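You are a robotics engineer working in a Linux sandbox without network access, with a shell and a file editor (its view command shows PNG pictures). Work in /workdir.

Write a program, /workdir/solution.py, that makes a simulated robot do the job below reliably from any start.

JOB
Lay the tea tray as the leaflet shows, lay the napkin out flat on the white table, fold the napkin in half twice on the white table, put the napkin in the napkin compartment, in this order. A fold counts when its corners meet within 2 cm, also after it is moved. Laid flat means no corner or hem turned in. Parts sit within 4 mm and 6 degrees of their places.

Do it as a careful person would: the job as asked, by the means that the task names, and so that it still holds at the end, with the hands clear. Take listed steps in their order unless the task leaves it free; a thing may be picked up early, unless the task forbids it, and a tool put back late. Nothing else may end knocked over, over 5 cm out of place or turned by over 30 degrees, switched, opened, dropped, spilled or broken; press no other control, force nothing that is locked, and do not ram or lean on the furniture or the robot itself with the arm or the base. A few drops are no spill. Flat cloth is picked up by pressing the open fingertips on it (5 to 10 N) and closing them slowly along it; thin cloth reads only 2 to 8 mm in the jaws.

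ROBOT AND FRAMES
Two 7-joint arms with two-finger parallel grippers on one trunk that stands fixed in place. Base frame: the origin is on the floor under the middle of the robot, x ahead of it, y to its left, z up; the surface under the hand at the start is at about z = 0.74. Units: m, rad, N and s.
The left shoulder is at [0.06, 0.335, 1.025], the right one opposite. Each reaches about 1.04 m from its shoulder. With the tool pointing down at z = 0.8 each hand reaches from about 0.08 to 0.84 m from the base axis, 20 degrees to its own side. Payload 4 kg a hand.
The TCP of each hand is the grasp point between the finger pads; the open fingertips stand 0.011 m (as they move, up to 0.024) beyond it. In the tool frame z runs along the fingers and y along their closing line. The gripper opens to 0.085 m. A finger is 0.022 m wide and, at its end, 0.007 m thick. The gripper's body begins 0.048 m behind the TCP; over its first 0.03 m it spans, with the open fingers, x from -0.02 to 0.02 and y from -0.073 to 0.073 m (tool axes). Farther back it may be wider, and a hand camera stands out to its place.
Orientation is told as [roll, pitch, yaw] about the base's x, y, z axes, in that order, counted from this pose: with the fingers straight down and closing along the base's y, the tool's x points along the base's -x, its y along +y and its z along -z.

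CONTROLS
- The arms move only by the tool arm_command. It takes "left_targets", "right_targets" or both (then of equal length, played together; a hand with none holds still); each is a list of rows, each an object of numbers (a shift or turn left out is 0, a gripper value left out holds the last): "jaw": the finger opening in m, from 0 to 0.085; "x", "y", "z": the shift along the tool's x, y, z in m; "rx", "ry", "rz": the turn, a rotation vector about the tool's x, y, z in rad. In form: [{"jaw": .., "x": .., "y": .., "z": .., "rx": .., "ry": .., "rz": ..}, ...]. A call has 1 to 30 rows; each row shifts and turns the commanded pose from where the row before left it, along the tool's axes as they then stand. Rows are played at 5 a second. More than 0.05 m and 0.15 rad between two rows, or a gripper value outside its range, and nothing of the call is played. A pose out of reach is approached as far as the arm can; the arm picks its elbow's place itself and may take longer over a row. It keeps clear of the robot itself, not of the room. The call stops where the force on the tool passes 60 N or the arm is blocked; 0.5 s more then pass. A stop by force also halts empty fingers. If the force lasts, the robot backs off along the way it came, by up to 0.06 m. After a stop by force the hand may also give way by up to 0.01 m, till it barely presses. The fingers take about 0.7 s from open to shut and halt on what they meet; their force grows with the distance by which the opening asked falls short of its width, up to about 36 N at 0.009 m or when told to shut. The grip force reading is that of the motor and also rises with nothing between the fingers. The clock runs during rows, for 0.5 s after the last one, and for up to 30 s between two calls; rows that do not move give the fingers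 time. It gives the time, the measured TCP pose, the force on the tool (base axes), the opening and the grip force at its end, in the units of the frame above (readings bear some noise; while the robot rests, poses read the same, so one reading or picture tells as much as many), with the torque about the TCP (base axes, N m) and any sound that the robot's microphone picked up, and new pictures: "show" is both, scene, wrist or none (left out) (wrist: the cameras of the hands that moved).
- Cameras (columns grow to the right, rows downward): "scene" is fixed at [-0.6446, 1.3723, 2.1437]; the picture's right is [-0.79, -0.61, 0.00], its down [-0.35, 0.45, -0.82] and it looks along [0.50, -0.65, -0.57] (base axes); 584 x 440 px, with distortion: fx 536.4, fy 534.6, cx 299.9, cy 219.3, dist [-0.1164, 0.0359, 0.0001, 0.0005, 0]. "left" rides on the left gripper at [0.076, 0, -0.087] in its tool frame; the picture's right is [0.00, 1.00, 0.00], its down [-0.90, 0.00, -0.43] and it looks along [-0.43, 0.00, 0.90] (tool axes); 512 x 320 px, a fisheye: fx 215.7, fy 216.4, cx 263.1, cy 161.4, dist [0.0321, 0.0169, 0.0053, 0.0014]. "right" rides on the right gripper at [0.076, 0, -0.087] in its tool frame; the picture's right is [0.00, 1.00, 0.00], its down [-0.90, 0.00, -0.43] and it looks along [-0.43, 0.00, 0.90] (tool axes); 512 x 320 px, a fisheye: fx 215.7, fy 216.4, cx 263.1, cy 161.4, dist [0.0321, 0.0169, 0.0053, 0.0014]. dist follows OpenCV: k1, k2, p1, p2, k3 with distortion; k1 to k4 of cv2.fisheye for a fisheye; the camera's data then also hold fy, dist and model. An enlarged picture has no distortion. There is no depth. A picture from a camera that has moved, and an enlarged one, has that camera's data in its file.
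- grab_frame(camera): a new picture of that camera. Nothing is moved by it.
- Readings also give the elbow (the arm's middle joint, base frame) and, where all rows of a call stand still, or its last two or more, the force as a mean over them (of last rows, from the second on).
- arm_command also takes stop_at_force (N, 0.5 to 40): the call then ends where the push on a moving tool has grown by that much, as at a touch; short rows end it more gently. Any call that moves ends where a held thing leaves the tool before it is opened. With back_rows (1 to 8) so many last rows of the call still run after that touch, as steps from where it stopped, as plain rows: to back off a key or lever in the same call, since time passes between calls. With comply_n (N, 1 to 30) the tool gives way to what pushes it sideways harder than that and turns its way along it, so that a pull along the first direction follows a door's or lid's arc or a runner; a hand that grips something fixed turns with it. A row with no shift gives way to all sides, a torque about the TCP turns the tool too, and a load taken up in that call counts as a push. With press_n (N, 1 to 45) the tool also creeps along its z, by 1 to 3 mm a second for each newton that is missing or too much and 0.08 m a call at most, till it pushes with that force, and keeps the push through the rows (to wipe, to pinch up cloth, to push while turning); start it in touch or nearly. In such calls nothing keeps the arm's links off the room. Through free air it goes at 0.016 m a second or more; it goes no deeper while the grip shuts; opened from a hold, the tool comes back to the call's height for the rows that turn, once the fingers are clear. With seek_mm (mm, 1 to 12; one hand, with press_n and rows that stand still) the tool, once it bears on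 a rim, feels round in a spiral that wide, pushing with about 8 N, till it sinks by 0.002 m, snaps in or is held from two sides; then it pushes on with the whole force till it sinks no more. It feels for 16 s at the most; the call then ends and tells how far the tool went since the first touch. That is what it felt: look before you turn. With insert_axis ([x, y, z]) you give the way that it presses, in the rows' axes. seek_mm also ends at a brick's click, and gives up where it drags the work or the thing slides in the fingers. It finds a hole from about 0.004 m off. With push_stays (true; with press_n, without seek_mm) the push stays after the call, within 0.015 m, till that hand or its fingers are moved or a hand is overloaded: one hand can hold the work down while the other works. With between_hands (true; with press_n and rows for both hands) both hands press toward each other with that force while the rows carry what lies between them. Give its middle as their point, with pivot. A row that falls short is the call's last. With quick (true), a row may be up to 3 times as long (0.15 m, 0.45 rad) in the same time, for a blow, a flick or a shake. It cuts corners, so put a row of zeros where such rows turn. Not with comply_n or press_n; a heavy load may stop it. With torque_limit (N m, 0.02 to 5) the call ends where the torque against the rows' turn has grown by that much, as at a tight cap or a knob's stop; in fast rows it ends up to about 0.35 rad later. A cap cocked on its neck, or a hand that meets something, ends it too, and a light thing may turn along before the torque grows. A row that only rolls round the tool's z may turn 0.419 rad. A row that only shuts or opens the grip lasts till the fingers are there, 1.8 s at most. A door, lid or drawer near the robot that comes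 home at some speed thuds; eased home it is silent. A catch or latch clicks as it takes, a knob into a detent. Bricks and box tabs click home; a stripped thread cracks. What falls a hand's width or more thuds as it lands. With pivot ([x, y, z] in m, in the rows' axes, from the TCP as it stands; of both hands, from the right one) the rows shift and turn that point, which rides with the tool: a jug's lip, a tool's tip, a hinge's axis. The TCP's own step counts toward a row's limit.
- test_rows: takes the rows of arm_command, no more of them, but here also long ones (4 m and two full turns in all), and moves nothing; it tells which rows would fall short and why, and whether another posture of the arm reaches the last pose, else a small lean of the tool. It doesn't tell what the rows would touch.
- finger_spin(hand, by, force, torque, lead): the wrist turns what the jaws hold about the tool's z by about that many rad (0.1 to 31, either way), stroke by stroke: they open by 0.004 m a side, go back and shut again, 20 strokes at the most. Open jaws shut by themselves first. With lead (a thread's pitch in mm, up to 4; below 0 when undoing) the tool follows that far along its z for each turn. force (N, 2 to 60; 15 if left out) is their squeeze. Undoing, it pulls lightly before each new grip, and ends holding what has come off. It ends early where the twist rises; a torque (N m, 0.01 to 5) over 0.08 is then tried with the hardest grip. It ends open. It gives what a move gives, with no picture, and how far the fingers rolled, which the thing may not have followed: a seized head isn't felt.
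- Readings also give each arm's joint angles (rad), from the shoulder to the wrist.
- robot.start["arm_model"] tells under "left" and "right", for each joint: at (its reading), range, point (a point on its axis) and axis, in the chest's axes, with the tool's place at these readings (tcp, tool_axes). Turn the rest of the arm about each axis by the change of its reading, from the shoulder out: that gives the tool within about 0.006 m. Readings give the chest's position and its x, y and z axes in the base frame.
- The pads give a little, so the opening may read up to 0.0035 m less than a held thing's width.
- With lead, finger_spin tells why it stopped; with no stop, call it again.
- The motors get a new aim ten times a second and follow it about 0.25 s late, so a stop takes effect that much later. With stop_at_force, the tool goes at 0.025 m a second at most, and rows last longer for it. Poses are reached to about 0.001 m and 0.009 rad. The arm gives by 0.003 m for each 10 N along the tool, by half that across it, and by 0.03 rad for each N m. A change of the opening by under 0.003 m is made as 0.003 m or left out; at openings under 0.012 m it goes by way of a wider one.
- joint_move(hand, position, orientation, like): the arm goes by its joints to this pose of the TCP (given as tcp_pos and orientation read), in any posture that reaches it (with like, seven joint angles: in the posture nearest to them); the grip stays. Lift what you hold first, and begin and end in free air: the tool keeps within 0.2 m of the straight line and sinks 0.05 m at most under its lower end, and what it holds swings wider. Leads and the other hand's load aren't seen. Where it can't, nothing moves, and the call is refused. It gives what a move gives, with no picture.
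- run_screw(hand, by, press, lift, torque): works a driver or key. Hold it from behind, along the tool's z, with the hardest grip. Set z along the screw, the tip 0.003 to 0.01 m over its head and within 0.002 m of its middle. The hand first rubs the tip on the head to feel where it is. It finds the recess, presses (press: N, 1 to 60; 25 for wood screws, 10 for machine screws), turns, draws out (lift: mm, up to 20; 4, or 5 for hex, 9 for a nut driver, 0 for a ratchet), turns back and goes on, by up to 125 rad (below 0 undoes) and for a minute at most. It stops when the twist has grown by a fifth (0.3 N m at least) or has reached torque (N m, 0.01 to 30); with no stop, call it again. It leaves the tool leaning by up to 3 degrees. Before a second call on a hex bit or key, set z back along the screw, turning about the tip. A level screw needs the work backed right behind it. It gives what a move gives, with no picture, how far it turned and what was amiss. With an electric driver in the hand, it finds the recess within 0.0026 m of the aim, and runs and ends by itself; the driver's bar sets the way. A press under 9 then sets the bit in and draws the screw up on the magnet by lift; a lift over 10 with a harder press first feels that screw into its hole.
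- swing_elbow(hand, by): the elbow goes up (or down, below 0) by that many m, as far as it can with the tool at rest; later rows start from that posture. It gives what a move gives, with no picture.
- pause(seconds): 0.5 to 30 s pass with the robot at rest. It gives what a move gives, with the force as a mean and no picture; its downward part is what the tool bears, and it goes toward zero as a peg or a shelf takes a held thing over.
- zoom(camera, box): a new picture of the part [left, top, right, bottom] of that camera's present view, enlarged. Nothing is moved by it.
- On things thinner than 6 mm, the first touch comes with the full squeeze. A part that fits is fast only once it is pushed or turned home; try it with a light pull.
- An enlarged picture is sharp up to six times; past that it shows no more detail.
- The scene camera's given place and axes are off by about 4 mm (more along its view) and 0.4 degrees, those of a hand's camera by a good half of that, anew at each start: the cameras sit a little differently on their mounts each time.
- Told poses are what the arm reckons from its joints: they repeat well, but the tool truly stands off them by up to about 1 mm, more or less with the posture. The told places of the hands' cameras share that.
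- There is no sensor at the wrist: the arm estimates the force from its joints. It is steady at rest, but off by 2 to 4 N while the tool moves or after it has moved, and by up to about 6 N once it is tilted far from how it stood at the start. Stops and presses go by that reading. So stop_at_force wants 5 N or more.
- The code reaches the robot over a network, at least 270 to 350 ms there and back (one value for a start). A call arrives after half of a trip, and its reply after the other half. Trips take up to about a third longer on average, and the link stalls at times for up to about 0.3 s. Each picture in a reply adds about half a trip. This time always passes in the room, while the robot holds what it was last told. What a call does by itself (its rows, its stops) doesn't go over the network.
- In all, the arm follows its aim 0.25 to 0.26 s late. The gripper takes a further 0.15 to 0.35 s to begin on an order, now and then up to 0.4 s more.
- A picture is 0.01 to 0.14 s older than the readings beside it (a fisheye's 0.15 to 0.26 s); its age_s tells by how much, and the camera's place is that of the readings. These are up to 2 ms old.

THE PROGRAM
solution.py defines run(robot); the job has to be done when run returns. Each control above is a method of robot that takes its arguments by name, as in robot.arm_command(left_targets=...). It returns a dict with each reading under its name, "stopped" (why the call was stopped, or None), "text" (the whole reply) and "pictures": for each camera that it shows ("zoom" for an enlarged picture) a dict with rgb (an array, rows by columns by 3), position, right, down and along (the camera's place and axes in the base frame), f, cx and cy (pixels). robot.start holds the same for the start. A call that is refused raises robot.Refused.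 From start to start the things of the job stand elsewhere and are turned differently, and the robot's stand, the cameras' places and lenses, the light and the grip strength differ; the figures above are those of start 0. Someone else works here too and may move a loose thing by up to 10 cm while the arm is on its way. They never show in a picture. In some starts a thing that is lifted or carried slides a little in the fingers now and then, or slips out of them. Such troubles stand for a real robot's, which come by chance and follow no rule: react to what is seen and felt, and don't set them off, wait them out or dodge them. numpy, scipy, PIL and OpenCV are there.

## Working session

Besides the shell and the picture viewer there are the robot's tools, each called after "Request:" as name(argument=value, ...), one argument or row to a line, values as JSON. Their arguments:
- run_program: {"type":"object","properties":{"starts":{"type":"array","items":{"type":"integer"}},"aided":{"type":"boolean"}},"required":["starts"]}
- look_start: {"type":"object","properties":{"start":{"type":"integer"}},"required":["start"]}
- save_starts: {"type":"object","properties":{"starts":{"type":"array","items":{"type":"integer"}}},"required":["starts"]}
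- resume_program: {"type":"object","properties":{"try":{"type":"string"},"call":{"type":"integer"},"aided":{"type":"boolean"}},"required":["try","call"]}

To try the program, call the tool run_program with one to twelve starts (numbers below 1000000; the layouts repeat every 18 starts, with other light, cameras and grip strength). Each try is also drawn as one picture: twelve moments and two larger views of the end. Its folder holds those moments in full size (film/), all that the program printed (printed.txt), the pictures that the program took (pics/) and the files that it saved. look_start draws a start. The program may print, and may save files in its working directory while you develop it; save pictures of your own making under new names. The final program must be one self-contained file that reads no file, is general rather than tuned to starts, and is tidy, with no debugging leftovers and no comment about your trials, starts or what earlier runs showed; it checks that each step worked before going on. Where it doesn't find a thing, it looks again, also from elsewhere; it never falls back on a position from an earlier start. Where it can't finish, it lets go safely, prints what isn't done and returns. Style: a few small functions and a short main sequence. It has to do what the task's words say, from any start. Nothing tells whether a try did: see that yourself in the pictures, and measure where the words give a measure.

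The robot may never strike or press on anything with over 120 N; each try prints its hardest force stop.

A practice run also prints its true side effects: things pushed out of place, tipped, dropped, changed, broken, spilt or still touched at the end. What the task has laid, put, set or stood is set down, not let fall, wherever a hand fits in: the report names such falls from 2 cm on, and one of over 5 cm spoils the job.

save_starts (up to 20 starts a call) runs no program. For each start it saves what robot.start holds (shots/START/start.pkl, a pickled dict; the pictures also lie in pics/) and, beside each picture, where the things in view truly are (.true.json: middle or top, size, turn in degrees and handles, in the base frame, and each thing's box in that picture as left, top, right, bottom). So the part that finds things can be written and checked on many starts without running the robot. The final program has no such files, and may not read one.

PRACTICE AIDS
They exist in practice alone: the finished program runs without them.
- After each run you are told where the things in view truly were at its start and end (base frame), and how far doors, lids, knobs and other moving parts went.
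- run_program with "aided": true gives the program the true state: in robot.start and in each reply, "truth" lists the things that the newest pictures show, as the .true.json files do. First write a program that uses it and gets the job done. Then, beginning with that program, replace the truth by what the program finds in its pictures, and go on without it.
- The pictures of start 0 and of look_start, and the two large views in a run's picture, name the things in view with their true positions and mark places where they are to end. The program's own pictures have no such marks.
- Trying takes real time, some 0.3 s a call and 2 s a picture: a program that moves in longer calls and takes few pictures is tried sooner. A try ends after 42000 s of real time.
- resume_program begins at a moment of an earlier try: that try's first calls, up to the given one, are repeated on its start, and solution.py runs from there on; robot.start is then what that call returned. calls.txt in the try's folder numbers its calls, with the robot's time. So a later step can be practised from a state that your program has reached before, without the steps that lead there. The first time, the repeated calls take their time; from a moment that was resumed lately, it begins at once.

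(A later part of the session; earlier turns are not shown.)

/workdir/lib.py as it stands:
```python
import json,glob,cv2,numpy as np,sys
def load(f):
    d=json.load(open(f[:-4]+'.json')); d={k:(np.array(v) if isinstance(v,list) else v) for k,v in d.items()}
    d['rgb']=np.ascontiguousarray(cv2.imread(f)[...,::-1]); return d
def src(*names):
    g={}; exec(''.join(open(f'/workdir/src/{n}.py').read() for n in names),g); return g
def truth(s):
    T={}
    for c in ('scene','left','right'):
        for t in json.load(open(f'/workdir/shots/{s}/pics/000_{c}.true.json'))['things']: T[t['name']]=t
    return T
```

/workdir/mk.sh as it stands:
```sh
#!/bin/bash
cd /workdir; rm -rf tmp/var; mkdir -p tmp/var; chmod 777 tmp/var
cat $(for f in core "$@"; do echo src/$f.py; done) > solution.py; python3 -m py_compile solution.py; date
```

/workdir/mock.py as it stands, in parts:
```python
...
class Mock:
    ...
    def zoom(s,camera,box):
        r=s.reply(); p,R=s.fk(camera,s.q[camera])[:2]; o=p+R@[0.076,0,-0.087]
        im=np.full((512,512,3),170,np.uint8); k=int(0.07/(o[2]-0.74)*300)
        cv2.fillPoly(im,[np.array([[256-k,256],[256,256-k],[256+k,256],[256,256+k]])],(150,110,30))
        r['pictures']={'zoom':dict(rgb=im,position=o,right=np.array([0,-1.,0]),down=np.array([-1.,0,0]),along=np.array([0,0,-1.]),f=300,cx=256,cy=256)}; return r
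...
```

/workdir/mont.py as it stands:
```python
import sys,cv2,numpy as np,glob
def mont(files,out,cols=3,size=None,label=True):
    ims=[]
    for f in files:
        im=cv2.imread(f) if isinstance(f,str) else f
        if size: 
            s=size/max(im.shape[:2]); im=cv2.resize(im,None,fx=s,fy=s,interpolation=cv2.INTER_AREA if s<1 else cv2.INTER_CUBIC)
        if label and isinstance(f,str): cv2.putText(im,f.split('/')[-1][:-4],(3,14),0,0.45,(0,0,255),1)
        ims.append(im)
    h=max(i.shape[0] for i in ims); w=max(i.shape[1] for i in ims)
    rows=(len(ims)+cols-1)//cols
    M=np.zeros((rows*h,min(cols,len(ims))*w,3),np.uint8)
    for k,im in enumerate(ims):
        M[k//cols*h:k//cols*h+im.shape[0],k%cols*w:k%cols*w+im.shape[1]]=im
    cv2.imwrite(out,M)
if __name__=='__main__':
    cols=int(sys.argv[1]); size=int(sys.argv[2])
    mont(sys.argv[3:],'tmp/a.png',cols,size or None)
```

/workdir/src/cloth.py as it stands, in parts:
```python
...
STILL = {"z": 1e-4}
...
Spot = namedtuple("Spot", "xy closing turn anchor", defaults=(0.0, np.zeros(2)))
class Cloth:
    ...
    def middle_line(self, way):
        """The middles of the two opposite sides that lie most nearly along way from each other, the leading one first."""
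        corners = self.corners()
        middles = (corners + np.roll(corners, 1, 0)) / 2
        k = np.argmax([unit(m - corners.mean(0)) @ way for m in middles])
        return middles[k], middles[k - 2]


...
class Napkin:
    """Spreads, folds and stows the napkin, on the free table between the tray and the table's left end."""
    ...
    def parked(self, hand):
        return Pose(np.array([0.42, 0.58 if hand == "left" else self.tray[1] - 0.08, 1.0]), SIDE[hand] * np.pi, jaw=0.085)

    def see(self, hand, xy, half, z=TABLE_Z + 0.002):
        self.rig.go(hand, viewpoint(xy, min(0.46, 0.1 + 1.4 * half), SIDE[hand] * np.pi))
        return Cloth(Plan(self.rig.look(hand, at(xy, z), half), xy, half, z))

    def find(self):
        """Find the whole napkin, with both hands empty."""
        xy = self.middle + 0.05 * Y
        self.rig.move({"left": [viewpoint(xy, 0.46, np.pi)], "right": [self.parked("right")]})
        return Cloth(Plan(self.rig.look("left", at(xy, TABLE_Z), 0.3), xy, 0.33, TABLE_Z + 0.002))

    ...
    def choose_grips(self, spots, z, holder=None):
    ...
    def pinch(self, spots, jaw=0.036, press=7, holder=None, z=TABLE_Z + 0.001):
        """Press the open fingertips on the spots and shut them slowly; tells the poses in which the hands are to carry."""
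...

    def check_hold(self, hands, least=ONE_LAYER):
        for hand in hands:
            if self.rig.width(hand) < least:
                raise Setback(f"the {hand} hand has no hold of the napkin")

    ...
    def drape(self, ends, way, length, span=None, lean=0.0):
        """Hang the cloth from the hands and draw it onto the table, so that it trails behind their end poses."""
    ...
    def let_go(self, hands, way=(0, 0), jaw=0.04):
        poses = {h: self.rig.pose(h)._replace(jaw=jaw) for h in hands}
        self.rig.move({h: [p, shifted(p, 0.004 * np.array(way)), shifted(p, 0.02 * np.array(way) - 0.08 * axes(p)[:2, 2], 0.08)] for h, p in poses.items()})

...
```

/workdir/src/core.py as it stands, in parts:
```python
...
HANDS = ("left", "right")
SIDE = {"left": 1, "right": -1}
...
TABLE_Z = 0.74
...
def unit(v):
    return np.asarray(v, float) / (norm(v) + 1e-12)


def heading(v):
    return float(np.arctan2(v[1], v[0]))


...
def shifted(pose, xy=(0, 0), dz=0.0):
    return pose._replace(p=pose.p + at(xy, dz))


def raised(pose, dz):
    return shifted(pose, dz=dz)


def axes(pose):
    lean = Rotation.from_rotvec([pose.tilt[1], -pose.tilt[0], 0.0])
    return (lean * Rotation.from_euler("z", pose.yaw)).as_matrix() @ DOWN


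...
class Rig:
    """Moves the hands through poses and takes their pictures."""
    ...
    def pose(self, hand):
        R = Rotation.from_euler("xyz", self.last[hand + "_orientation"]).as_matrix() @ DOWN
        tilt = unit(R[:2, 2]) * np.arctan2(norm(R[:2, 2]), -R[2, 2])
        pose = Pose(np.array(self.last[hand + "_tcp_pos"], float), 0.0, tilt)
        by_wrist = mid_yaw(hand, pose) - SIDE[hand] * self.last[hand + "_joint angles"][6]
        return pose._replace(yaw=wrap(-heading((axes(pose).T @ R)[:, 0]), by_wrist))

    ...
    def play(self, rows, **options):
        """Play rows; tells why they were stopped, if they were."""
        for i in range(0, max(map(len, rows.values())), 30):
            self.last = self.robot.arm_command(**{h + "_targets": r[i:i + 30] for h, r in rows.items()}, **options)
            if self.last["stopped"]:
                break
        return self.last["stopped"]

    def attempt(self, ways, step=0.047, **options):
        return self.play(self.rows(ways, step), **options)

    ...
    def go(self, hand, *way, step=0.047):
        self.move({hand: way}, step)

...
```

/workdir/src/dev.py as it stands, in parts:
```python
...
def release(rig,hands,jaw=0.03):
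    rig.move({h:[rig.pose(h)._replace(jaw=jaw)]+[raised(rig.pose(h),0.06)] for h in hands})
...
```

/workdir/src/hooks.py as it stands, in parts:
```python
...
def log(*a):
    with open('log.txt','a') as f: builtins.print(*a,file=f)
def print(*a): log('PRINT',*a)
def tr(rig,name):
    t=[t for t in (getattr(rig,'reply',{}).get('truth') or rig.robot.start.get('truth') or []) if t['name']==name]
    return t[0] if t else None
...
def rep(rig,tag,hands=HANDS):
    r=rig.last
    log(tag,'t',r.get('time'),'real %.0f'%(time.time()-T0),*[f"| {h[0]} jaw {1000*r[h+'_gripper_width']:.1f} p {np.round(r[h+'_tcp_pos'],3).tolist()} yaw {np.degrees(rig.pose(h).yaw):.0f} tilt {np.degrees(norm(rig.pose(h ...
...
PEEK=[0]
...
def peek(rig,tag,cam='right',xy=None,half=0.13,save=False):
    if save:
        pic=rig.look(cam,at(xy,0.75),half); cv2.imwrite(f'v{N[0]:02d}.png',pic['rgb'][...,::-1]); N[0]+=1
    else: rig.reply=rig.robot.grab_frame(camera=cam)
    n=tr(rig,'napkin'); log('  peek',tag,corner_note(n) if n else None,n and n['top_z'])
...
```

```bash
cd /workdir; for s in 0 4; do echo == $s; cat runs/030_start$s/log.txt | cut -c1-190; done
```

```text
== 0
VARIANT two 0 lean 0.8
VIEW 0 area 0.22 sides [118, 114, 109, 193] misfit [11, 13] (('open 0.21', [[0.492, 0.134, 0.741], [0.442, 0.212, 0.745], [0.367, 0.141, 0.741], [0.504, 0.073, 0.741]]), 0.804)
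DO untangle
  hold t 30.6 real 121 | l jaw 2.0 p [0.393, 0.132, 0.793] yaw 149 tilt 0 F [1, -1, 2]
  hold t 34.7 real 150 | l jaw 2.0 p [0.46, 0.046, 1.129] yaw 90 tilt 1 F [0, -1, 2]
  laid t 38.9 real 186 | l jaw 2.0 p [0.459, 0.453, 0.778] yaw 90 tilt 0 F [2, -3, 1]
VIEW 1 area 0.25 sides [121, 142, 122, 207] misfit [23, 15] (('open 0.34', [[0.53, 0.128, 0.742], [0.479, 0.22, 0.742], [0.453, 0.48, 0.756], [0.459, 0.329, 0.741]]), 0.769)
  hold t 52.9 real 307 | r jaw 2.0 p [0.532, 0.158, 0.79] yaw -77 tilt 0 F [0, 0, 1]
  hold t 55.1 real 325 | l jaw 2.0 p [0.563, 0.372, 0.954] yaw 90 tilt 0 F [2, 0, 2] | r jaw 2.0 p [0.562, 0.07, 0.953] yaw -90 tilt 0 F [-3, 1, 0]
  stretch to 0.325 got 0.326
  laid t 59.8 real 363 | l jaw 2.0 p [0.349, 0.396, 0.776] yaw 90 tilt 0 F [3, 1, 2] | r jaw 2.0 p [0.35, 0.071, 0.776] yaw -90 tilt 0 F [-1, 2, 1]
VIEW 2 area 0.44 sides [91, 353, 235, 181] misfit [29, 28] (('open 0.43', [[0.349, 0.044, 0.755], [0.36, 0.18, 0.747], [0.362, 0.416, 0.741], [0.506, 0.25, 0.744]]), 0.774)
  hold t 73.7 real 469 | l jaw 0.0 p [0.483, 0.238, 0.792] yaw 187 tilt 0 F [2, -1, 2]
PRINT Spreading the napkin: the left hand has no hold of the napkin
VIEW 3 area 0.45 sides [344, 167, 352, 141] misfit [120, 79] (('open 0.44', [[0.333, 0.044, 0.743], [0.36, 0.18, 0.743], [0.399, 0.409, 0.741], [0.515, 0.234, 0.744]]), 0.774)
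DO lay_again
  hold t 106.5 real 669 | l jaw 1.6 p [0.488, 0.241, 0.793] yaw 226 tilt 0 F [2, -1, 2] | r jaw 1.6 p [0.329, 0.078, 0.792] yaw -134 tilt 0 F [-1, 1, 2]
  hold t 109.3 real 693 | l jaw 1.6 p [0.303, 0.291, 1.021] yaw 270 tilt 0 F [2, -2, 1] | r jaw 1.6 p [0.303, 0.065, 1.022] yaw -90 tilt 0 F [-1, -1, 2]
  stretch to 0.242 got 0.240
  laid t 114.1 real 735 | l jaw 1.6 p [0.589, 0.305, 0.776] yaw 270 tilt 0 F [2, -3, 2] | r jaw 1.6 p [0.589, 0.065, 0.777] yaw -90 tilt 0 F [0, 5, 1]
VIEW 4 area 0.98 sides [268, 276, 265, 262] misfit [5, 5] (('open 0.95', [[0.6, 0.073, 0.748], [0.331, 0.064, 0.741], [0.312, 0.338, 0.745], [0.583, 0.331, 0.741]]), 0.752)
FLAT
seen-true centre [-0.4  4.2]
  hold t 139.0 real 851 | l jaw 2.0 p [0.445, 0.319, 0.793] yaw 94 tilt 0 F [3, 1, 2] | r jaw 2.0 p [0.46, 0.084, 0.79] yaw -86 tilt 0 F [-1, 2, 0]
  hold t 140.9 real 865 | l jaw 2.0 p [0.363, 0.299, 0.899] yaw 90 tilt 0 F [2, 0, 0] | r jaw 2.0 p [0.363, 0.066, 0.9] yaw -90 tilt 0 F [-1, 0, 1]
  laid t 143.1 real 885 | l jaw 2.0 p [0.516, 0.298, 0.775] yaw 90 tilt 0 F [1, 2, 4] | r jaw 2.0 p [0.516, 0.066, 0.776] yaw -90 tilt 0 F [0, 1, 2]
VIEW 5 area 0.52 sides [138, 282, 138, 273] misfit [12, 7] (('open 0.50 PAIRS', [(1, 0, [-8, 12]), (3, 2, [4, -17])], [0.398, 0.182, 0.742]), 0.761)
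true-seen middle -3.6
  hold t 167.6 real 1019 | r jaw 2.3 p [0.465, 0.186, 0.777] yaw -180 tilt 0 F [-1, 0, 0]
  corners-hand [[-64, -118, -35], [-70, -103, -35], [-70, 114, -33], [-64, 103, -36]]
  hold t 170.1 real 1042 | r jaw 2.3 p [0.464, 0.252, 0.889] yaw -180 tilt 3 F [-1, 0, 1]
  corners-hand [[-52, -11, -148], [-48, -25, -138], [-75, 11, -133], [-62, 5, -128]]
  laid t 173.4 real 1076 | r jaw 2.3 p [0.465, 0.094, 0.775] yaw -180 tilt 46 F [-1, 1, 2]
VIEW 6 area 0.27 sides [162, 139, 127, 140] misfit [14, 11] (('open 0.26 SPREAD 29', [[10, 8], [8, -12], [-16, 4], [-3, 0]], [0.396, 0.209, 0.742]), 0.777)
  hold t 189.4 real 1159 | r jaw 2.9 p [0.462, 0.117, 0.791] yaw -180 tilt 1 F [-1, 1, 1]
  hold t 189.4 real 1159 | r jaw 2.9 p [0.462, 0.117, 0.791] yaw -180 tilt 1 F [-1, 1, 1]
VIEW 7 area 0.29 sides [159, 135, 135, 157] misfit [24, 16] (('open 0.27 SPREAD 40', [[11, 17], [8, 6], [-15, -13], [-5, -11]], [0.331, -0.054, 0.75]), 0.771)
end t 197.9 real 1219 | l jaw 85.1 p [0.419, 0.581, 0.999] yaw 180 tilt 0 F [2, 0, 1] | r jaw 85.1 p [0.335, -0.13, 0.979] yaw -180 tilt 10 F [-2, 1, 2]
== 4
VARIANT two 0 lean 0.8
VIEW 0 area 0.25 sides [146, 84, 183, 143] misfit [15, 20] (('open 0.24', [[0.527, 0.142, 0.741], [0.562, 0.179, 0.754], [0.421, 0.19, 0.741], [0.51, 0.068, 0.741]]), 0.788)
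DO untangle
  hold t 25.8 real 93 | l jaw 2.3 p [0.427, 0.169, 0.791] yaw 136 tilt 0 F [1, 1, -2]
  hold t 29.6 real 115 | l jaw 2.3 p [0.473, -0.007, 1.128] yaw 90 tilt 0 F [1, 1, -2]
  laid t 33.8 real 144 | l jaw 2.3 p [0.477, 0.401, 0.776] yaw 90 tilt 0 F [0, 1, 1]
VIEW 1 area 0.31 sides [221, 91, 209, 142] misfit [27, 15] (('open 0.43', [[0.443, 0.061, 0.741], [0.473, 0.26, 0.741], [0.477, 0.426, 0.742], [0.552, 0.222, 0.741]]), 0.762)
  hold t 48.9 real 268 | r jaw 2.0 p [0.449, 0.09, 0.791] yaw -93 tilt 0 F [2, 0, 0]
  hold t 52.0 real 289 | l jaw 2.3 p [0.618, 0.329, 0.953] yaw 90 tilt 0 F [1, 0, 0] | r jaw 2.0 p [0.618, 0.022, 0.955] yaw -90 tilt 0 F [1, 0, 1]
  stretch to 0.325 got 0.325
  laid t 57.9 real 328 | l jaw 2.3 p [0.405, 0.346, 0.776] yaw 90 tilt 0 F [-1, 2, 0] | r jaw 2.0 p [0.405, 0.019, 0.775] yaw -90 tilt 0 F [-1, 1, 0]
VIEW 2 area 0.48 sides [366, 251, 260, 19] misfit [21, 18] (('open 0.49', [[0.392, -0.005, 0.754], [0.575, 0.182, 0.752], [0.398, 0.374, 0.742], [0.531, 0.183, 0.741]]), 0.763)
  hold t 72.4 real 421 | l jaw 1.6 p [0.549, 0.167, 0.79] yaw 180 tilt 0 F [0, 0, -2]
  hold t 75.2 real 445 | r jaw 2.0 p [0.404, 0.026, 1.021] yaw -45 tilt 0 F [0, -1, 0] | l jaw 1.6 p [0.404, 0.23, 1.021] yaw 225 tilt 0 F [1, 1, -1]
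  STOPPED stopped in row 2 (left hand): the force on the tool changed by as much as was asked; the commanded pose now li
  hold t 77.0 real 457 | l jaw 1.6 p [0.404, 0.239, 1.021] yaw 224 tilt 0 F [0, -2, -1] | r jaw 2.0 p [0.403, 0.028, 1.022] yaw -45 tilt 0 F [0, 2, 0]
  stretch to 0.220 got 0.201
  laid t 81.3 real 486 | r jaw 2.0 p [0.689, 0.028, 0.776] yaw -45 tilt 3 F [-1, 0, -1] | l jaw 1.6 p [0.691, 0.227, 0.776] yaw 225 tilt 0 F [0, 0, -1]
VIEW 3 area 0.86 sides [246, 221, 269, 278] misfit [16, 11] (('open 0.85', [[0.673, 0.006, 0.746], [0.665, 0.278, 0.75], [0.481, 0.252, 0.743], [0.406, 0.035, 0.753]]), 0.76)
DO lay_again
  hold t 115.8 real 643 | l jaw 2.3 p [0.644, 0.258, 0.791] yaw 91 tilt 0 F [2, 1, -1] | r jaw 2.0 p [0.649, 0.022, 0.791] yaw -89 tilt 0 F [0, 1, 0]
  hold t 119.2 real 670 | l jaw 2.3 p [0.406, 0.248, 1.02] yaw 90 tilt 0 F [-1, -2, -1] | r jaw 2.0 p [0.405, 0.015, 1.021] yaw -90 tilt 0 F [0, 0, 0]
  stretch to 0.242 got 0.240
  laid t 123.9 real 710 | l jaw 2.3 p [0.689, 0.255, 0.776] yaw 90 tilt 0 F [0, -3, -1] | r jaw 2.0 p [0.688, 0.014, 0.774] yaw -90 tilt 1 F [0, 4, 0]
VIEW 4 area 0.98 sides [267, 267, 273, 266] misfit [7, 4] (('open 0.98', [[0.684, 0.004, 0.744], [0.689, 0.272, 0.745], [0.423, 0.283, 0.747], [0.419, 0.026, 0.753]]), 0.753)
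FLAT
seen-true centre [-2.6 -4.5]
  hold t 153.7 real 856 | l jaw 2.0 p [0.554, 0.261, 0.79] yaw 89 tilt 0 F [0, 0, -2] | r jaw 2.0 p [0.549, 0.032, 0.791] yaw -91 tilt 0 F [2, 1, 0]
  hold t 156.5 real 879 | l jaw 2.0 p [0.389, 0.244, 0.899] yaw 90 tilt 0 F [0, 0, -2] | r jaw 2.0 p [0.39, 0.017, 0.899] yaw -90 tilt 0 F [0, 0, 0]
  laid t 159.6 real 904 | l jaw 2.0 p [0.539, 0.244, 0.776] yaw 90 tilt 0 F [-1, 1, -1] | r jaw 2.0 p [0.538, 0.016, 0.775] yaw -90 tilt 0 F [-1, 1, 2]
VIEW 5 area 0.51 sides [134, 279, 137, 273] misfit [19, 12] (('open 0.50 PAIRS', [(2, 1, [-1, 4]), (3, 0, [-13, 22])], [0.428, 0.127, 0.746]), 0.754)
true-seen middle 7.4
  hold t 181.8 real 1009 | r jaw 8.8 p [0.486, 0.134, 0.78] yaw -176 tilt 0 F [0, -1, 0]
  corners-hand [[-45, -123, -39], [-58, 105, -39], [-60, 110, -30], [-59, -102, -26]]
  hold t 184.4 real 1030 | r jaw 8.8 p [0.485, 0.212, 0.888] yaw -176 tilt 0 F [1, -1, 0]
  corners-hand [[-55, -14, -147], [-60, 0, -137], [-73, 15, -125], [-56, -35, -122]]
  laid t 187.8 real 1059 | r jaw 9.6 p [0.486, 0.052, 0.774] yaw -176 tilt 46 F [2, -1, 3]
VIEW 6 area 0.27 sides [137, 136, 141, 143] misfit [5, 5] (('open 0.25 SPREAD 23', [[11, 0], [1, 6], [-6, 2], [-6, -7]], [0.416, 0.168, 0.748]), 0.767)
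  hold t 202.3 real 1135 | r jaw 2.3 p [0.488, 0.081, 0.79] yaw -174 tilt 0 F [0, 0, 1]
  hold t 202.3 real 1135 | r jaw 2.3 p [0.488, 0.081, 0.79] yaw -174 tilt 0 F [0, 0, 1]
VIEW 7 area 0.28 sides [154, 152, 138, 134] misfit [22, 14] (('open 0.26 SPREAD 42', [[11, 19], [-3, -6], [-11, -16], [2, 4]], [0.417, -0.128, 0.75]), 0.775)
end t 211.5 real 1204 | l jaw 85.2 p [0.42, 0.581, 1.0] yaw 180 tilt 0 F [-1, 1, 0] | r jaw 85.2 p [0.435, -0.18, 0.98] yaw -180 tilt 10 F [0, 0, 2]
```

```bash
cd /workdir && for s in 1 2 3 5 6 7; do echo == $s; grep -v "^  hold\|^  laid" runs/030_start$s/log.txt | sed -e "s/(('open \([0-9.]*\)', \[\[.*/open \1/" | cut -c1-130; done
```

```text
== 1
VARIANT two 0 lean 0
VIEW 0 area 0.25 sides [140, 96, 122, 218] misfit [15, 15] open 0.23
DO untangle
VIEW 1 area 0.30 sides [217, 194, 113, 98] misfit [13, 11] open 0.38
  stretch to 0.325 got 0.325
VIEW 2 area 0.53 sides [252, 121, 256, 270] misfit [12, 7] open 0.52
  STOPPED stopped in row 2 (left hand): the force on the tool changed by as much as was asked; the commanded pose now li
  stretch to 0.220 got 0.200
VIEW 3 area 0.79 sides [288, 240, 225, 219] misfit [19, 30] open 0.77
DO lay_again
PRINT Spreading the napkin: the napkin is out of the right hand's reach
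VIEW 4 area 0.79 sides [288, 240, 225, 219] misfit [18, 30] open 0.77
DO lay_again
PRINT Spreading the napkin: the napkin is out of the right hand's reach
VIEW 5 area 0.79 sides [288, 240, 225, 219] misfit [19, 30] open 0.77
DO lay_again
PRINT Spreading the napkin: the napkin is out of the right hand's reach
VIEW 6 area 0.79 sides [288, 240, 225, 219] misfit [19, 30] open 0.77
DO untangle
VIEW 7 area 0.23 sides [141, 93, 192, 157] misfit [29, 17] open 0.37
VIEW 8 area 0.21 sides [135, 95, 173, 105] misfit [23, 14] open 0.32
VIEW 9 area 0.27 sides [105, 216, 129, 150] misfit [20, 17] open 0.37
  stretch to 0.325 got 0.325
VIEW 10 area 0.47 sides [185, 175, 241, 272] misfit [10, 12] open 0.46
  stretch to 0.220 got 0.216
VIEW 11 area 0.88 sides [274, 254, 242, 256] misfit [22, 15] open 0.86
DO lay_again
PRINT Spreading the napkin: the napkin is out of the right hand's reach
VIEW 12 area 0.88 sides [274, 254, 242, 256] misfit [22, 15] open 0.86
DO lay_again
PRINT Spreading the napkin: the napkin is out of the right hand's reach
VIEW 13 area 0.88 sides [274, 254, 242, 256] misfit [22, 16] open 0.86
DO lay_again
PRINT Spreading the napkin: the napkin is out of the right hand's reach
SETBACK the napkin would not lie flat
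end t 313.0 real 1589 | l jaw 84.8 p [0.421, 0.58, 1.0] yaw 180 tilt 0 F [0, 0, 0] | r jaw 85.3 p [0.419, -0.26, 1.001] yaw -180 t
== 2
VARIANT two 1 lean 0
VIEW 0 area 0.24 sides [134, 156, 74, 203] misfit [17, 13] open 0.23
DO untangle
PRINT Spreading the napkin: the napkin is not in view
VIEW 1 area 0.21 sides [90, 164, 175, 92] misfit [14, 30] open 0.21
DO untangle
VIEW 2 area 0.23 sides [100, 107, 173, 161] misfit [18, 8] open 0.41
PRINT Spreading the napkin: the left hand has no hold of the napkin
VIEW 3 area 0.42 sides [285, 127, 192, 170] misfit [25, 23] open 0.41
DO untangle
VIEW 4 area 0.26 sides [108, 134, 196, 143] misfit [17, 11] open 0.42
PRINT Spreading the napkin: the left hand has no hold of the napkin
VIEW 5 area 0.46 sides [281, 150, 265, 133] misfit [20, 16] open 0.44
DO untangle
VIEW 6 area 0.41 sides [205, 155, 197, 182] misfit [52, 34] open 0.56
  stretch to 0.325 got 0.324
VIEW 7 area 0.46 sides [10, 360, 252, 273] misfit [17, 11] open 0.45
  STOPPED stopped in row 2 (left hand): the force on the tool changed by as much as was asked; the commanded pose now li
  stretch to 0.220 got 0.204
VIEW 8 area 0.47 sides [261, 378, 21, 266] misfit [12, 11] open 0.45
DO lay_again
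  stretch to 0.242 got 0.240
VIEW 9 area 0.49 sides [256, 150, 200, 264] misfit [9, 12] open 0.47
DO lay_again
  stretch to 0.242 got 0.241
VIEW 10 area 0.94 sides [254, 266, 250, 280] misfit [5, 16] open 0.90
DO lay_again
  stretch to 0.242 got 0.238
VIEW 11 area 0.97 sides [256, 272, 261, 278] misfit [4, 8] open 0.93
DO untangle
PRINT Spreading the napkin: the left hand has no hold of the napkin
SETBACK the napkin would not lie flat
end t 402.1 real 2140 | l jaw 84.8 p [0.419, 0.58, 0.999] yaw 180 tilt 0 F [0, -1, 1] | r jaw 85.3 p [0.42, -0.26, 1.0] yaw -180 t
== 3
VARIANT two 1 lean 0.8
VIEW 0 area 0.22 sides [134, 190, 104, 91] misfit [13, 21] open 0.22
DO untangle
VIEW 1 area 0.24 sides [181, 142, 117, 141] misfit [32, 16] open 0.33
VIEW 2 area 0.24 sides [131, 242, 86, 137] misfit [20, 12] open 0.35
  stretch to 0.325 got 0.327
VIEW 3 area 0.30 sides [108, 436, 113, 288] misfit [83, 17] open 0.31
  STOPPED stopped in row 5 (left hand): the force on the tool changed by as much as was asked; the commanded pose now li
  stretch to 0.220 got 0.141
VIEW 4 area 0.64 sides [226, 248, 193, 255] misfit [44, 41] open 0.63
DO untangle
VIEW 5 area 0.32 sides [138, 229, 92, 194] misfit [21, 17] open 0.45
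  stretch to 0.325 got 0.321
VIEW 6 area 0.44 sides [27, 358, 241, 248] misfit [25, 23] open 0.45
  stretch to 0.220 got 0.218
VIEW 7 area 0.93 sides [267, 271, 260, 252] misfit [25, 17] open 0.93
DO lay_again
PRINT Spreading the napkin: the napkin is out of the right hand's reach
VIEW 8 area 0.93 sides [268, 271, 260, 252] misfit [26, 16] open 0.93
DO lay_again
PRINT Spreading the napkin: the napkin is out of the right hand's reach
VIEW 9 area 0.93 sides [267, 271, 260, 252] misfit [25, 16] open 0.93
DO lay_again
PRINT Spreading the napkin: the napkin is out of the right hand's reach
VIEW 10 area 0.93 sides [268, 271, 260, 252] misfit [25, 16] open 0.93
DO untangle
VIEW 11 area 0.26 sides [201, 177, 105, 98] misfit [1, 11] open 0.37
  stretch to 0.325 got 0.325
VIEW 12 area 0.43 sides [96, 356, 182, 249] misfit [73, 53] open 0.43
  STOPPED stopped in row 4 (left hand): the force on the tool changed by as much as was asked; the commanded pose now li
  stretch to 0.220 got 0.194
VIEW 13 area 0.92 sides [271, 267, 255, 252] misfit [13, 12] open 0.90
DO lay_again
  stretch to 0.242 got 0.240
  REACH right hand out of reach, approached as far as the arm can: row 12 (row 12: joint 4 at its end (1 is at the shoulder); shor
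VIEW 14 area 0.98 sides [272, 266, 270, 266] misfit [23, 17] open 0.96
DO lay_again
  stretch to 0.242 got 0.238
  REACH right hand out of reach, approached as far as the arm can: row 12 (row 12: joint 4 at its end (1 is at the shoulder); shor
SETBACK the napkin would not lie flat
end t 423.7 real 2297 | l jaw 19.9 p [0.695, 0.3, 0.84] yaw 90 tilt 0 F [-5, 2, 1] | r jaw 19.9 p [0.693, 0.068, 0.842] yaw -90 ti
== 5
VARIANT two 0 lean 0
VIEW 0 area 0.21 sides [155, 173, 122, 85] misfit [23, 14] open 0.19
DO untangle
VIEW 1 area 0.04 sides [55, 69, 29, 84] misfit [17, 14] open 0.21
VIEW 2 area 0.20 sides [135, 132, 104, 156] misfit [14, 14] open 0.34
VIEW 3 area 0.26 sides [209, 130, 144, 128] misfit [16, 10] open 0.36
  stretch to 0.325 got 0.325
VIEW 4 area 0.49 sides [244, 361, 202, 62] misfit [18, 16] open 0.47
  STOPPED stopped in row 5 (left hand): the force on the tool changed by as much as was asked; the commanded pose now li
  stretch to 0.220 got 0.200
VIEW 5 area 0.50 sides [274, 42, 316, 246] misfit [10, 15] open 0.49
DO lay_again
  STOPPED stopped in row 1 (right hand): the held thing left the tool; the commanded pose is now the measured one
PRINT Spreading the napkin: the right hand has no hold of the napkin
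  REACH right hand out of reach, approached as far as the arm can: row 1 (row 1: the arm would meet the other arm; short by 0.021 
  REACH left hand out of reach, approached as far as the arm can: row 2 (row 2: the arm would meet the other arm; short by 0.008 m
VIEW 6 area 0.50 sides [216, 381, 280, 15] misfit [16, 71] open 0.48
DO lay_again
  stretch to 0.242 got 0.241
VIEW 7 area 0.84 sides [265, 267, 196, 278] misfit [9, 7] open 0.81
DO lay_again
  stretch to 0.242 got 0.242
VIEW 8 area 0.85 sides [267, 267, 197, 278] misfit [5, 8] open 0.82
DO untangle
VIEW 9 area 0.29 sides [186, 190, 108, 134] misfit [16, 13] open 0.41
VIEW 10 area 0.44 sides [222, 186, 147, 243] misfit [30, 15] open 0.59
  stretch to 0.325 got 0.325
VIEW 11 area 0.48 sides [48, 322, 262, 282] misfit [24, 9] open 0.47
  STOPPED stopped in row 2 (left hand): the force on the tool changed by as much as was asked; the commanded pose now li
  stretch to 0.220 got 0.203
VIEW 12 area 0.48 sides [244, 379, 343, 89] misfit [65, 55] open 0.46
DO untangle
VIEW 13 area 0.27 sides [115, 167, 226, 109] misfit [27, 14] open 0.39
VIEW 14 area 0.25 sides [142, 120, 141, 186] misfit [6, 10] open 0.37
  STOPPED stopped in row 5 (left hand): the force on the tool changed by as much as was asked; the commanded pose now li
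  stretch to 0.325 got 0.313
VIEW 15 area 0.43 sides [222, 356, 217, 37] misfit [25, 24] open 0.42
  stretch to 0.220 got 0.216
VIEW 16 area 0.98 sides [269, 273, 271, 261] misfit [8, 6] open 0.95
DO lay_again
  stretch to 0.242 got 0.242
VIEW 17 area 1.01 sides [276, 273, 270, 270] misfit [4, 4] open 0.98
FLAT
seen-true centre [-2.4  4.6]
VIEW 18 area 0.52 sides [278, 139, 273, 137] misfit [6, 4] (('open 0.50 PAIRS', [(2, 1, [-5, 1]), (3, 0, [-2, -3])], [0.397, 0.184
true-seen middle -5.5
  corners-hand [[-54, 105, 0], [-63, -119, -5], [-67, -118, -5], [-57, 101, 10]]
  STOPPED stopped in row 3 (right hand): the held thing left the tool; the commanded pose is now the measured one
SETBACK stopped in row 3 (right hand): the held thing left the tool; the commanded pose is now the measured one
end t 640.2 real 3782 | l jaw 85.1 p [0.419, 0.579, 1.0] yaw 180 tilt 0 F [0, 1, 1] | r jaw 0.0 p [0.458, 0.193, 0.834] yaw -180 t
== 6
VARIANT two 1 lean 0
VIEW 0 area 0.21 sides [98, 126, 103, 225] misfit [29, 12] open 0.20
DO untangle
VIEW 1 area 0.35 sides [183, 161, 203, 115] misfit [37, 22] open 0.47
VIEW 2 area 0.40 sides [175, 198, 174, 161] misfit [40, 28] open 0.50
  stretch to 0.325 got 0.325
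VIEW 3 area 0.48 sides [365, 12, 243, 269] misfit [11, 23] open 0.48
  stretch to 0.220 got 0.219
VIEW 4 area 0.50 sides [282, 101, 272, 265] misfit [13, 8] open 0.48
DO lay_again
  stretch to 0.242 got 0.237
VIEW 5 area 0.50 sides [272, 54, 313, 276] misfit [12, 7] open 0.49
DO lay_again
PRINT Spreading the napkin: the napkin is out of the right hand's reach
VIEW 6 area 0.50 sides [272, 52, 314, 275] misfit [12, 7] open 0.49
DO lay_again
PRINT Spreading the napkin: the napkin is out of the right hand's reach
VIEW 7 area 0.50 sides [273, 52, 315, 277] misfit [12, 7] open 0.49
DO untangle
VIEW 8 area 0.25 sides [114, 160, 196, 112] misfit [15, 13] open 0.42
VIEW 9 area 0.31 sides [125, 161, 201, 137] misfit [32, 21] open 0.39
  stretch to 0.325 got 0.325
VIEW 10 area 0.45 sides [218, 337, 214, 55] misfit [13, 13] open 0.45
  STOPPED stopped in row 3 (left hand): the force on the tool changed by as much as was asked; the commanded pose now li
  stretch to 0.220 got 0.202
VIEW 11 area 0.45 sides [237, 163, 165, 245] misfit [9, 17] open 0.44
DO lay_again
  stretch to 0.242 got 0.242
VIEW 12 area 0.86 sides [270, 221, 261, 259] misfit [11, 9] open 0.84
DO lay_again
PRINT Spreading the napkin: the right hand has no hold of the napkin
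VIEW 13 area 0.85 sides [259, 226, 260, 257] misfit [12, 9] open 0.83
DO untangle
VIEW 14 area 0.41 sides [214, 144, 187, 180] misfit [35, 26] open 0.50
  stretch to 0.325 got 0.326
VIEW 15 area 0.43 sides [569, 370, 180, 287] misfit [230, 86] open 0.42
  STOPPED stopped in row 4 (left hand): the force on the tool changed by as much as was asked; the commanded pose now li
  stretch to 0.220 got 0.167
SETBACK the napkin would not lie flat
end t 473.9 real 2586 | l jaw 20.0 p [0.451, 0.241, 0.843] yaw 270 tilt 8 F [0, 0, 0] | r jaw 20.0 p [0.441, 0.074, 0.843] yaw -27
== 7
VARIANT two 1 lean 0.8
VIEW 0 area 0.26 sides [111, 149, 276, 125] misfit [35, 35] open 0.24
DO untangle
VIEW 1 area 0.39 sides [177, 167, 223, 146] misfit [35, 24] open 0.49
  stretch to 0.325 got 0.325
VIEW 2 area 0.49 sides [82, 363, 236, 233] misfit [54, 45] open 0.48
  STOPPED stopped in row 2 (left hand): the force on the tool changed by as much as was asked; the commanded pose now li
  stretch to 0.220 got 0.200
VIEW 3 area 1.00 sides [277, 271, 265, 272] misfit [18, 10] open 0.96
DO lay_again
  stretch to 0.242 got 0.240
VIEW 4 area 1.01 sides [280, 272, 271, 273] misfit [18, 13] open 0.98
DO untangle
VIEW 5 area 0.30 sides [213, 146, 141, 136] misfit [13, 16] open 0.42
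  stretch to 0.325 got 0.326
VIEW 6 area 0.49 sides [214, 142, 253, 267] misfit [11, 8] open 0.48
  STOPPED stopped in row 2 (left hand): the force on the tool changed by as much as was asked; the commanded pose now li
  stretch to 0.220 got 0.203
VIEW 7 area 1.01 sides [280, 272, 265, 274] misfit [15, 10] open 0.97
DO lay_again
  stretch to 0.242 got 0.241
VIEW 8 area 1.02 sides [275, 279, 271, 274] misfit [16, 12] open 0.98
DO lay_again
  stretch to 0.242 got 0.241
VIEW 9 area 1.01 sides [279, 258, 276, 282] misfit [15, 10] open 0.96
DO untangle
VIEW 10 area 0.27 sides [92, 158, 136, 234] misfit [17, 8] open 0.36
  stretch to 0.325 got 0.324
VIEW 11 area 0.50 sides [21, 376, 252, 274] misfit [16, 21] open 0.49
  stretch to 0.220 got 0.218
VIEW 12 area 1.01 sides [276, 272, 269, 272] misfit [18, 11] open 0.97
DO lay_again
  stretch to 0.242 got 0.243
VIEW 13 area 1.02 sides [279, 275, 274, 272] misfit [18, 13] open 0.98
DO untangle
VIEW 14 area 0.27 sides [86, 134, 164, 214] misfit [6, 9] open 0.36
  stretch to 0.325 got 0.321
VIEW 15 area 0.51 sides [237, 365, 216, 65] misfit [11, 14] open 0.49
  stretch to 0.220 got 0.216
SETBACK the napkin would not lie flat
end t 524.9 real 2853 | l jaw 20.0 p [0.401, 0.336, 0.842] yaw 270 tilt 0 F [0, -1, -1] | r jaw 19.7 p [0.395, 0.127, 0.842] yaw -
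```

```bash
cd /workdir
R=runs/030_start; python3 - <<'E'
import sys; sys.path.insert(0,'/workdir')
from mont import mont
import cv2
L=[(7,3),(7,4),(7,9),(3,7),(3,14),(1,11),(2,7),(2,8),(2,9),(2,10),(5,7),(6,12),(0,4),(0,5),(0,6),(0,7),(4,4),(4,5)]
ims=[]
for s,v in L:
    im=cv2.imread(f'/workdir/runs/030_start{s}/v{v:02d}.png'); k=250/max(im.shape[:2]); im=cv2.resize(im,None,fx=k,fy=k,interpolation=cv2.INTER_AREA); cv2.putText(im,f'{s}/{v}',(3,14),0,0.5,(0,0,255)); ims.append(im)
mont(ims,'/workdir/tmp/a.png',6)
E
```

```text
(no output)
```

View /workdir/tmp/a.png

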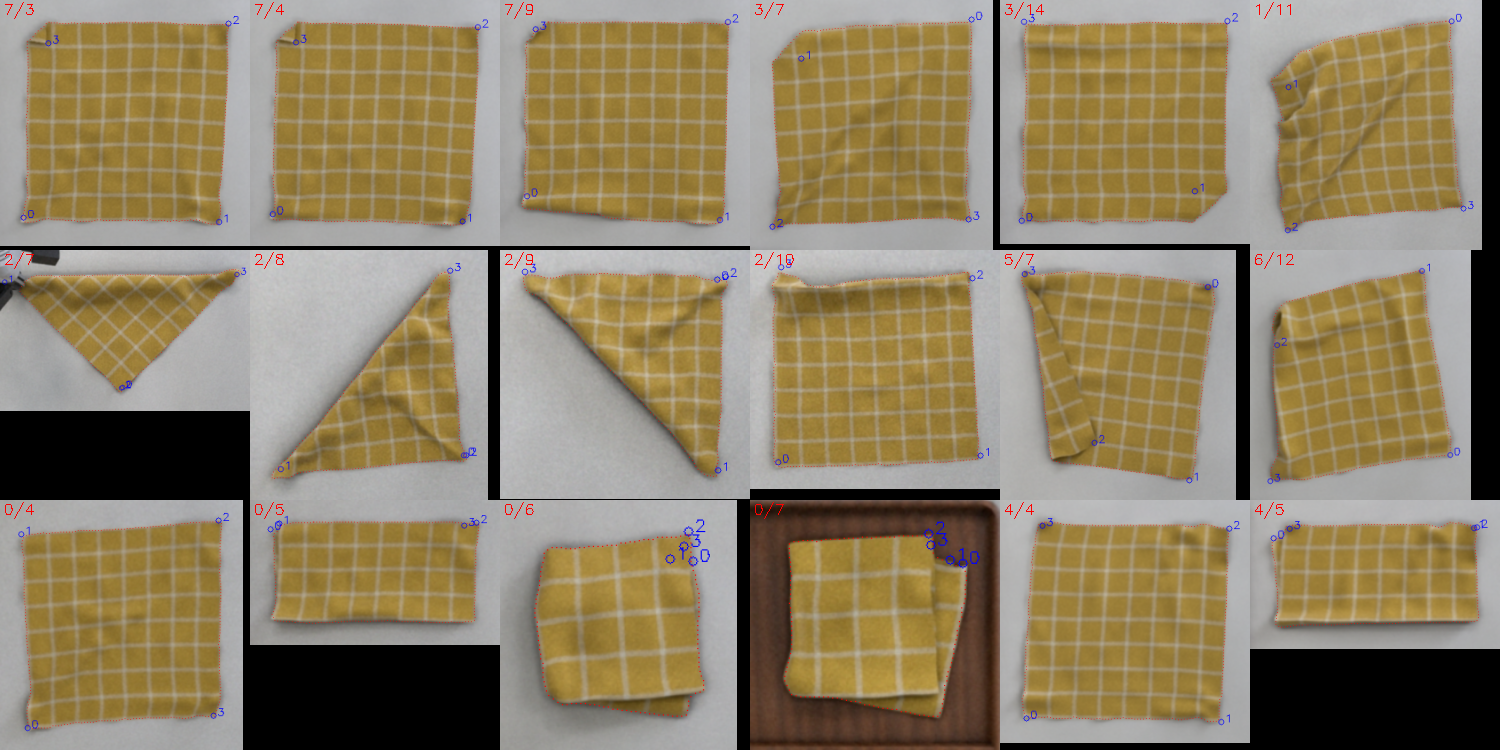

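```bash
cd /workdir && python3 - <<'E'
import cv2,glob,numpy as np
a=cv2.imread('runs/029_start12/v01.png')[60:400,0:512]
f=sorted(glob.glob('runs/030_start7/pics/*zoom.png'))
b=cv2.imread(f[4]); 
from lib import *
g=src('core','cloth'); pic=load(f[4]); P=g['Plan'](pic,np.array([0.39,0.15]),0.06,0.742,0.00025)
print(open('runs/030_start7/log.txt').read().split('VIEW 4')[1][:200])
from mont import mont
mont([cv2.resize(a,None,fx=1.5,fy=1.5),P.rgb[...,::-1].astype(np.uint8)],'tmp/a.png',2)
E
```

```text
 area 1.01 sides [280, 272, 271, 273] misfit [18, 13] (('open 0.98', [[0.621, 0.108, 0.75], [0.631, 0.37, 0.741], [0.363, 0.391, 0.745], [0.384, 0.14, 0.748]]), 0.75)
DO untangle
  hold t 158.7 real 9
```

View /workdir/tmp/a.png

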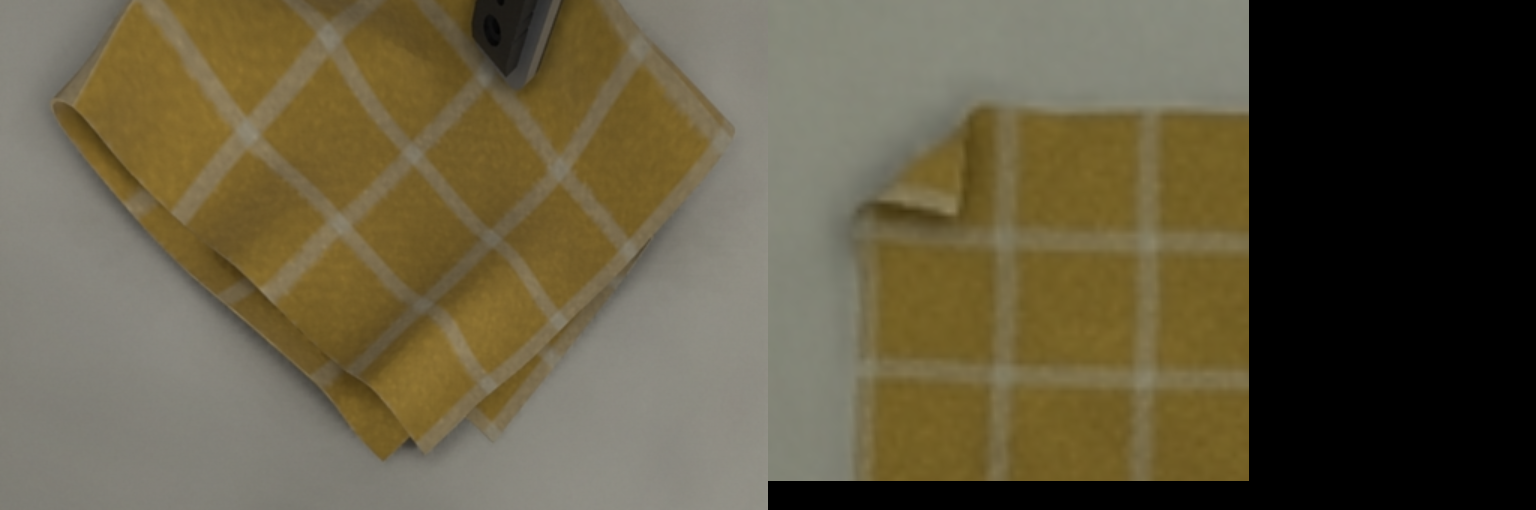

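```bash
cd /workdir && python3 - <<'E'
s=open('src/cloth.py').read()
s=s.replace('''    def check_hold(self''','''    def part_fingers(self, hands, jaw, press, anchor=np.zeros(2)):
        """Press the fingertips on the cloth and open them along it, then lift them off."""
        rig = self.rig
        jaws = np.linspace(0.012, jaw, 7)
        rows = {}
        for hand in hands:
            give = -axes(rig.pose(hand))[:2, 1] @ anchor * jaw / 14
            rows[hand] = [STILL] * 5 + [{"jaw": float(j), "y": float(give), "z": float(z)} for j, z in zip(jaws, np.diff(1.5 * jaws ** 2, prepend=0))] + [STILL]
        rig.play(rows, press_n=press)
        rig.attempt({h: [raised(rig.pose(h), 0.05)] for h in hands})

    def iron(self, hand, spot, jaw=0.08, press=8):
        touch = self.choose_grips({hand: spot}, TABLE_Z + 0.002)[hand]._replace(jaw=0.0)
        self.rig.go(hand, raised(touch, 0.07), raised(touch, 0.015), raised(touch, 0.001))
        self.part_fingers([hand], jaw, press, spot.anchor)

    def check_hold(self''',1)
open('src/cloth.py','w').write(s)
E
cat > src/e15.py <<'E'
def run(robot):
    rig = Rig(robot)
    nap=Napkin(rig,np.array([0.505,-0.23]))
    strip=nap.find()
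    rig.go('left',nap.parked('left'))
    crease,hem=strip.middle_line(X); along=unit(crease-hem); across=np.array([-along[1],along[0]])
    for k in (0,1,-1):
        nap.iron('right',Spot(crease-0.008*along+k*0.088*across,heading(across)))
        peek(rig,'ironed %d'%k); rep(rig,'  ',['right'])
    strip=nap.find()
    c=np.array(tr(rig,'napkin')['own_corners'])[:,:2]
    ends=np.array(strip.middle_line(X)); along = unit(ends[0] - ends[1]); across=np.array([-along[1],along[0]])
    err=(c.mean(0)-ends[1])@across; log('true-seen middle %.1f'%(1000*err))
    ends=ends+(err+0.008)*across
    PEEK[0]=1
    nap.pinch({h: Spot(xy - 0.018 * SIDE[h] * along, heading(across)) for h, xy in zip(HANDS, ends)}, jaw=0.075, press=15)
    shift = (nap.right + 0.06 - strip.centre[1]) * Y
    nap.drape({h: shifted(rig.pose(h), shift) for h in HANDS}, -Y, 0.11)
    PEEK[0]=0
    peek(rig,'laid')
    nap.let_go(HANDS,-Y)
    rig.go('left',nap.parked('left'))
    sq=nap.see('right',np.array([strip.centre[0],nap.right+0.1]),0.14)
    crease,hem=sq.middle_line(-Y); along=unit(crease-hem); across=np.array([-along[1],along[0]])
    for k in (1,-1):
        nap.iron('right',Spot(crease-0.008*along+k*0.028*across,heading(across)),jaw=0.06)
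        peek(rig,'ironed %d'%k)
    sq=nap.see('right',np.array([strip.centre[0],nap.right+0.1]),0.14)
E
./mk.sh cloth hooks e15;  python3 mock.py 12 | tail -3 | cut -c1-150
```

```text
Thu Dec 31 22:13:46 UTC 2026
MOCK limit t=8 right row 10 [0.535 0.106 0.809] 0.199 [ 3.05 -1.52  1.37  1.33  1.63  1.6  -2.46]
MOCK limit t=8 right row 11 [0.535 0.106 0.781] 0.2 [ 3.05 -1.59  1.37  1.35  1.68  1.62 -2.47]
MOCK limit t=8 right row 12 [0.535 0.106 0.767] 0.201 [ 3.05 -1.62  1.37  1.35  1.7   1.62 -2.48]Traceback (most recent call last):
  File "/workdir/mock.py", line 67, in <module>
    print('== start',st); runpy.run_path('/workdir/solution.py')['run'](Mock(int(st)))
                          ~~~~~~~~~~~~~~~~~~~~~~~~~~~~~~~~~~~~~~~~~~~~~^^^^^^^^^^^^^^^
  File "/workdir/solution.py", line 647, in run
    nap.iron('right',Spot(crease-0.008*along+k*0.088*across,heading(across)))
    ~~~~~~~~^^^^^^^^^^^^^^^^^^^^^^^^^^^^^^^^^^^^^^^^^^^^^^^^^^^^^^^^^^^^^^^^^
  File "/workdir/solution.py", line 415, in iron
    self.rig.go(hand, raised(touch, 0.07), raised(touch, 0.015), raised(touch, 0.001))
    ~~~~~~~~~~~^^^^^^^^^^^^^^^^^^^^^^^^^^^^^^^^^^^^^^^^^^^^^^^^^^^^^^^^^^^^^^^^^^^^^^^
  File "/workdir/solution.py", line 208, in go
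    self.move({hand: way}, step)
    ~~~~~~~~~^^^^^^^^^^^^^^^^^^^
  File "/workdir/solution.py", line 205, in move
    raise Setback(f"the {hand} hand did not get to its place")
<run_path>.Setback: the right hand did not get to its place
```

Request:
resume_program(
  try="014_start12",
  call=22,
  aided=true,
)

```text
start 12: the program ran to its end; ended at 185 s after 39 calls; force stops 0; side effects: none; picture: runs/031_start12/film.png
truly, at the start (base frame, m): coaster middle [0.543, -0.565, 0.748], turned -109.0 degrees; teacup middle [0.568, -0.47, 0.773], turned 114.0 degrees; teacup cover middle [0.372, -0.51, 0.753], turned 176.0 degrees; sugar pot middle [0.716, -0.43, 0.761], turned 135.0 degrees; sugar pot lid middle [0.648, -0.561, 0.753], turned 82.0 degrees; creamer middle [0.4, -0.396, 0.766], turned -74.0 degrees; napkin middle [0.49, 0.098, 0.764], its own corners [[0.541, 0.122, 0.741], [0.493, 0.183, 0.76], [0.429, 0.166, 0.743], [0.544, 0.082, 0.757]], 21% lying open; white table top [0.645, -0.03, 0.74], turned 90.0 degrees; napkin compartment top [0.445, -0.23, 0.746], turned -90.0 degrees; tea tray middle [0.505, -0.23, 0.749], turned -90.0 degrees; leaflet middle [0.842, -0.164, 0.873], turned -93.0 degrees
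truly, at the end (base frame, m): coaster middle [0.543, -0.565, 0.748], turned -109.0 degrees; teacup middle [0.568, -0.47, 0.773], turned 114.0 degrees; teacup cover middle [0.372, -0.51, 0.753], turned 176.0 degrees; sugar pot middle [0.716, -0.43, 0.761], turned 135.0 degrees; creamer middle [0.4, -0.396, 0.766], turned -74.0 degrees; napkin middle [0.535, 0.049, 0.744], its own corners [[0.468, 0.108, 0.741], [0.466, 0.104, 0.744], [0.464, 0.108, 0.741], [0.493, 0.11, 0.741]], 28% lying open; white table top [0.645, -0.03, 0.74], turned 90.0 degrees; napkin compartment top [0.445, -0.23, 0.746], turned -90.0 degrees; tea tray middle [0.505, -0.23, 0.749], turned -90.0 degrees; leaflet middle [0.842, -0.164, 0.873], turned -93.0 degrees
```

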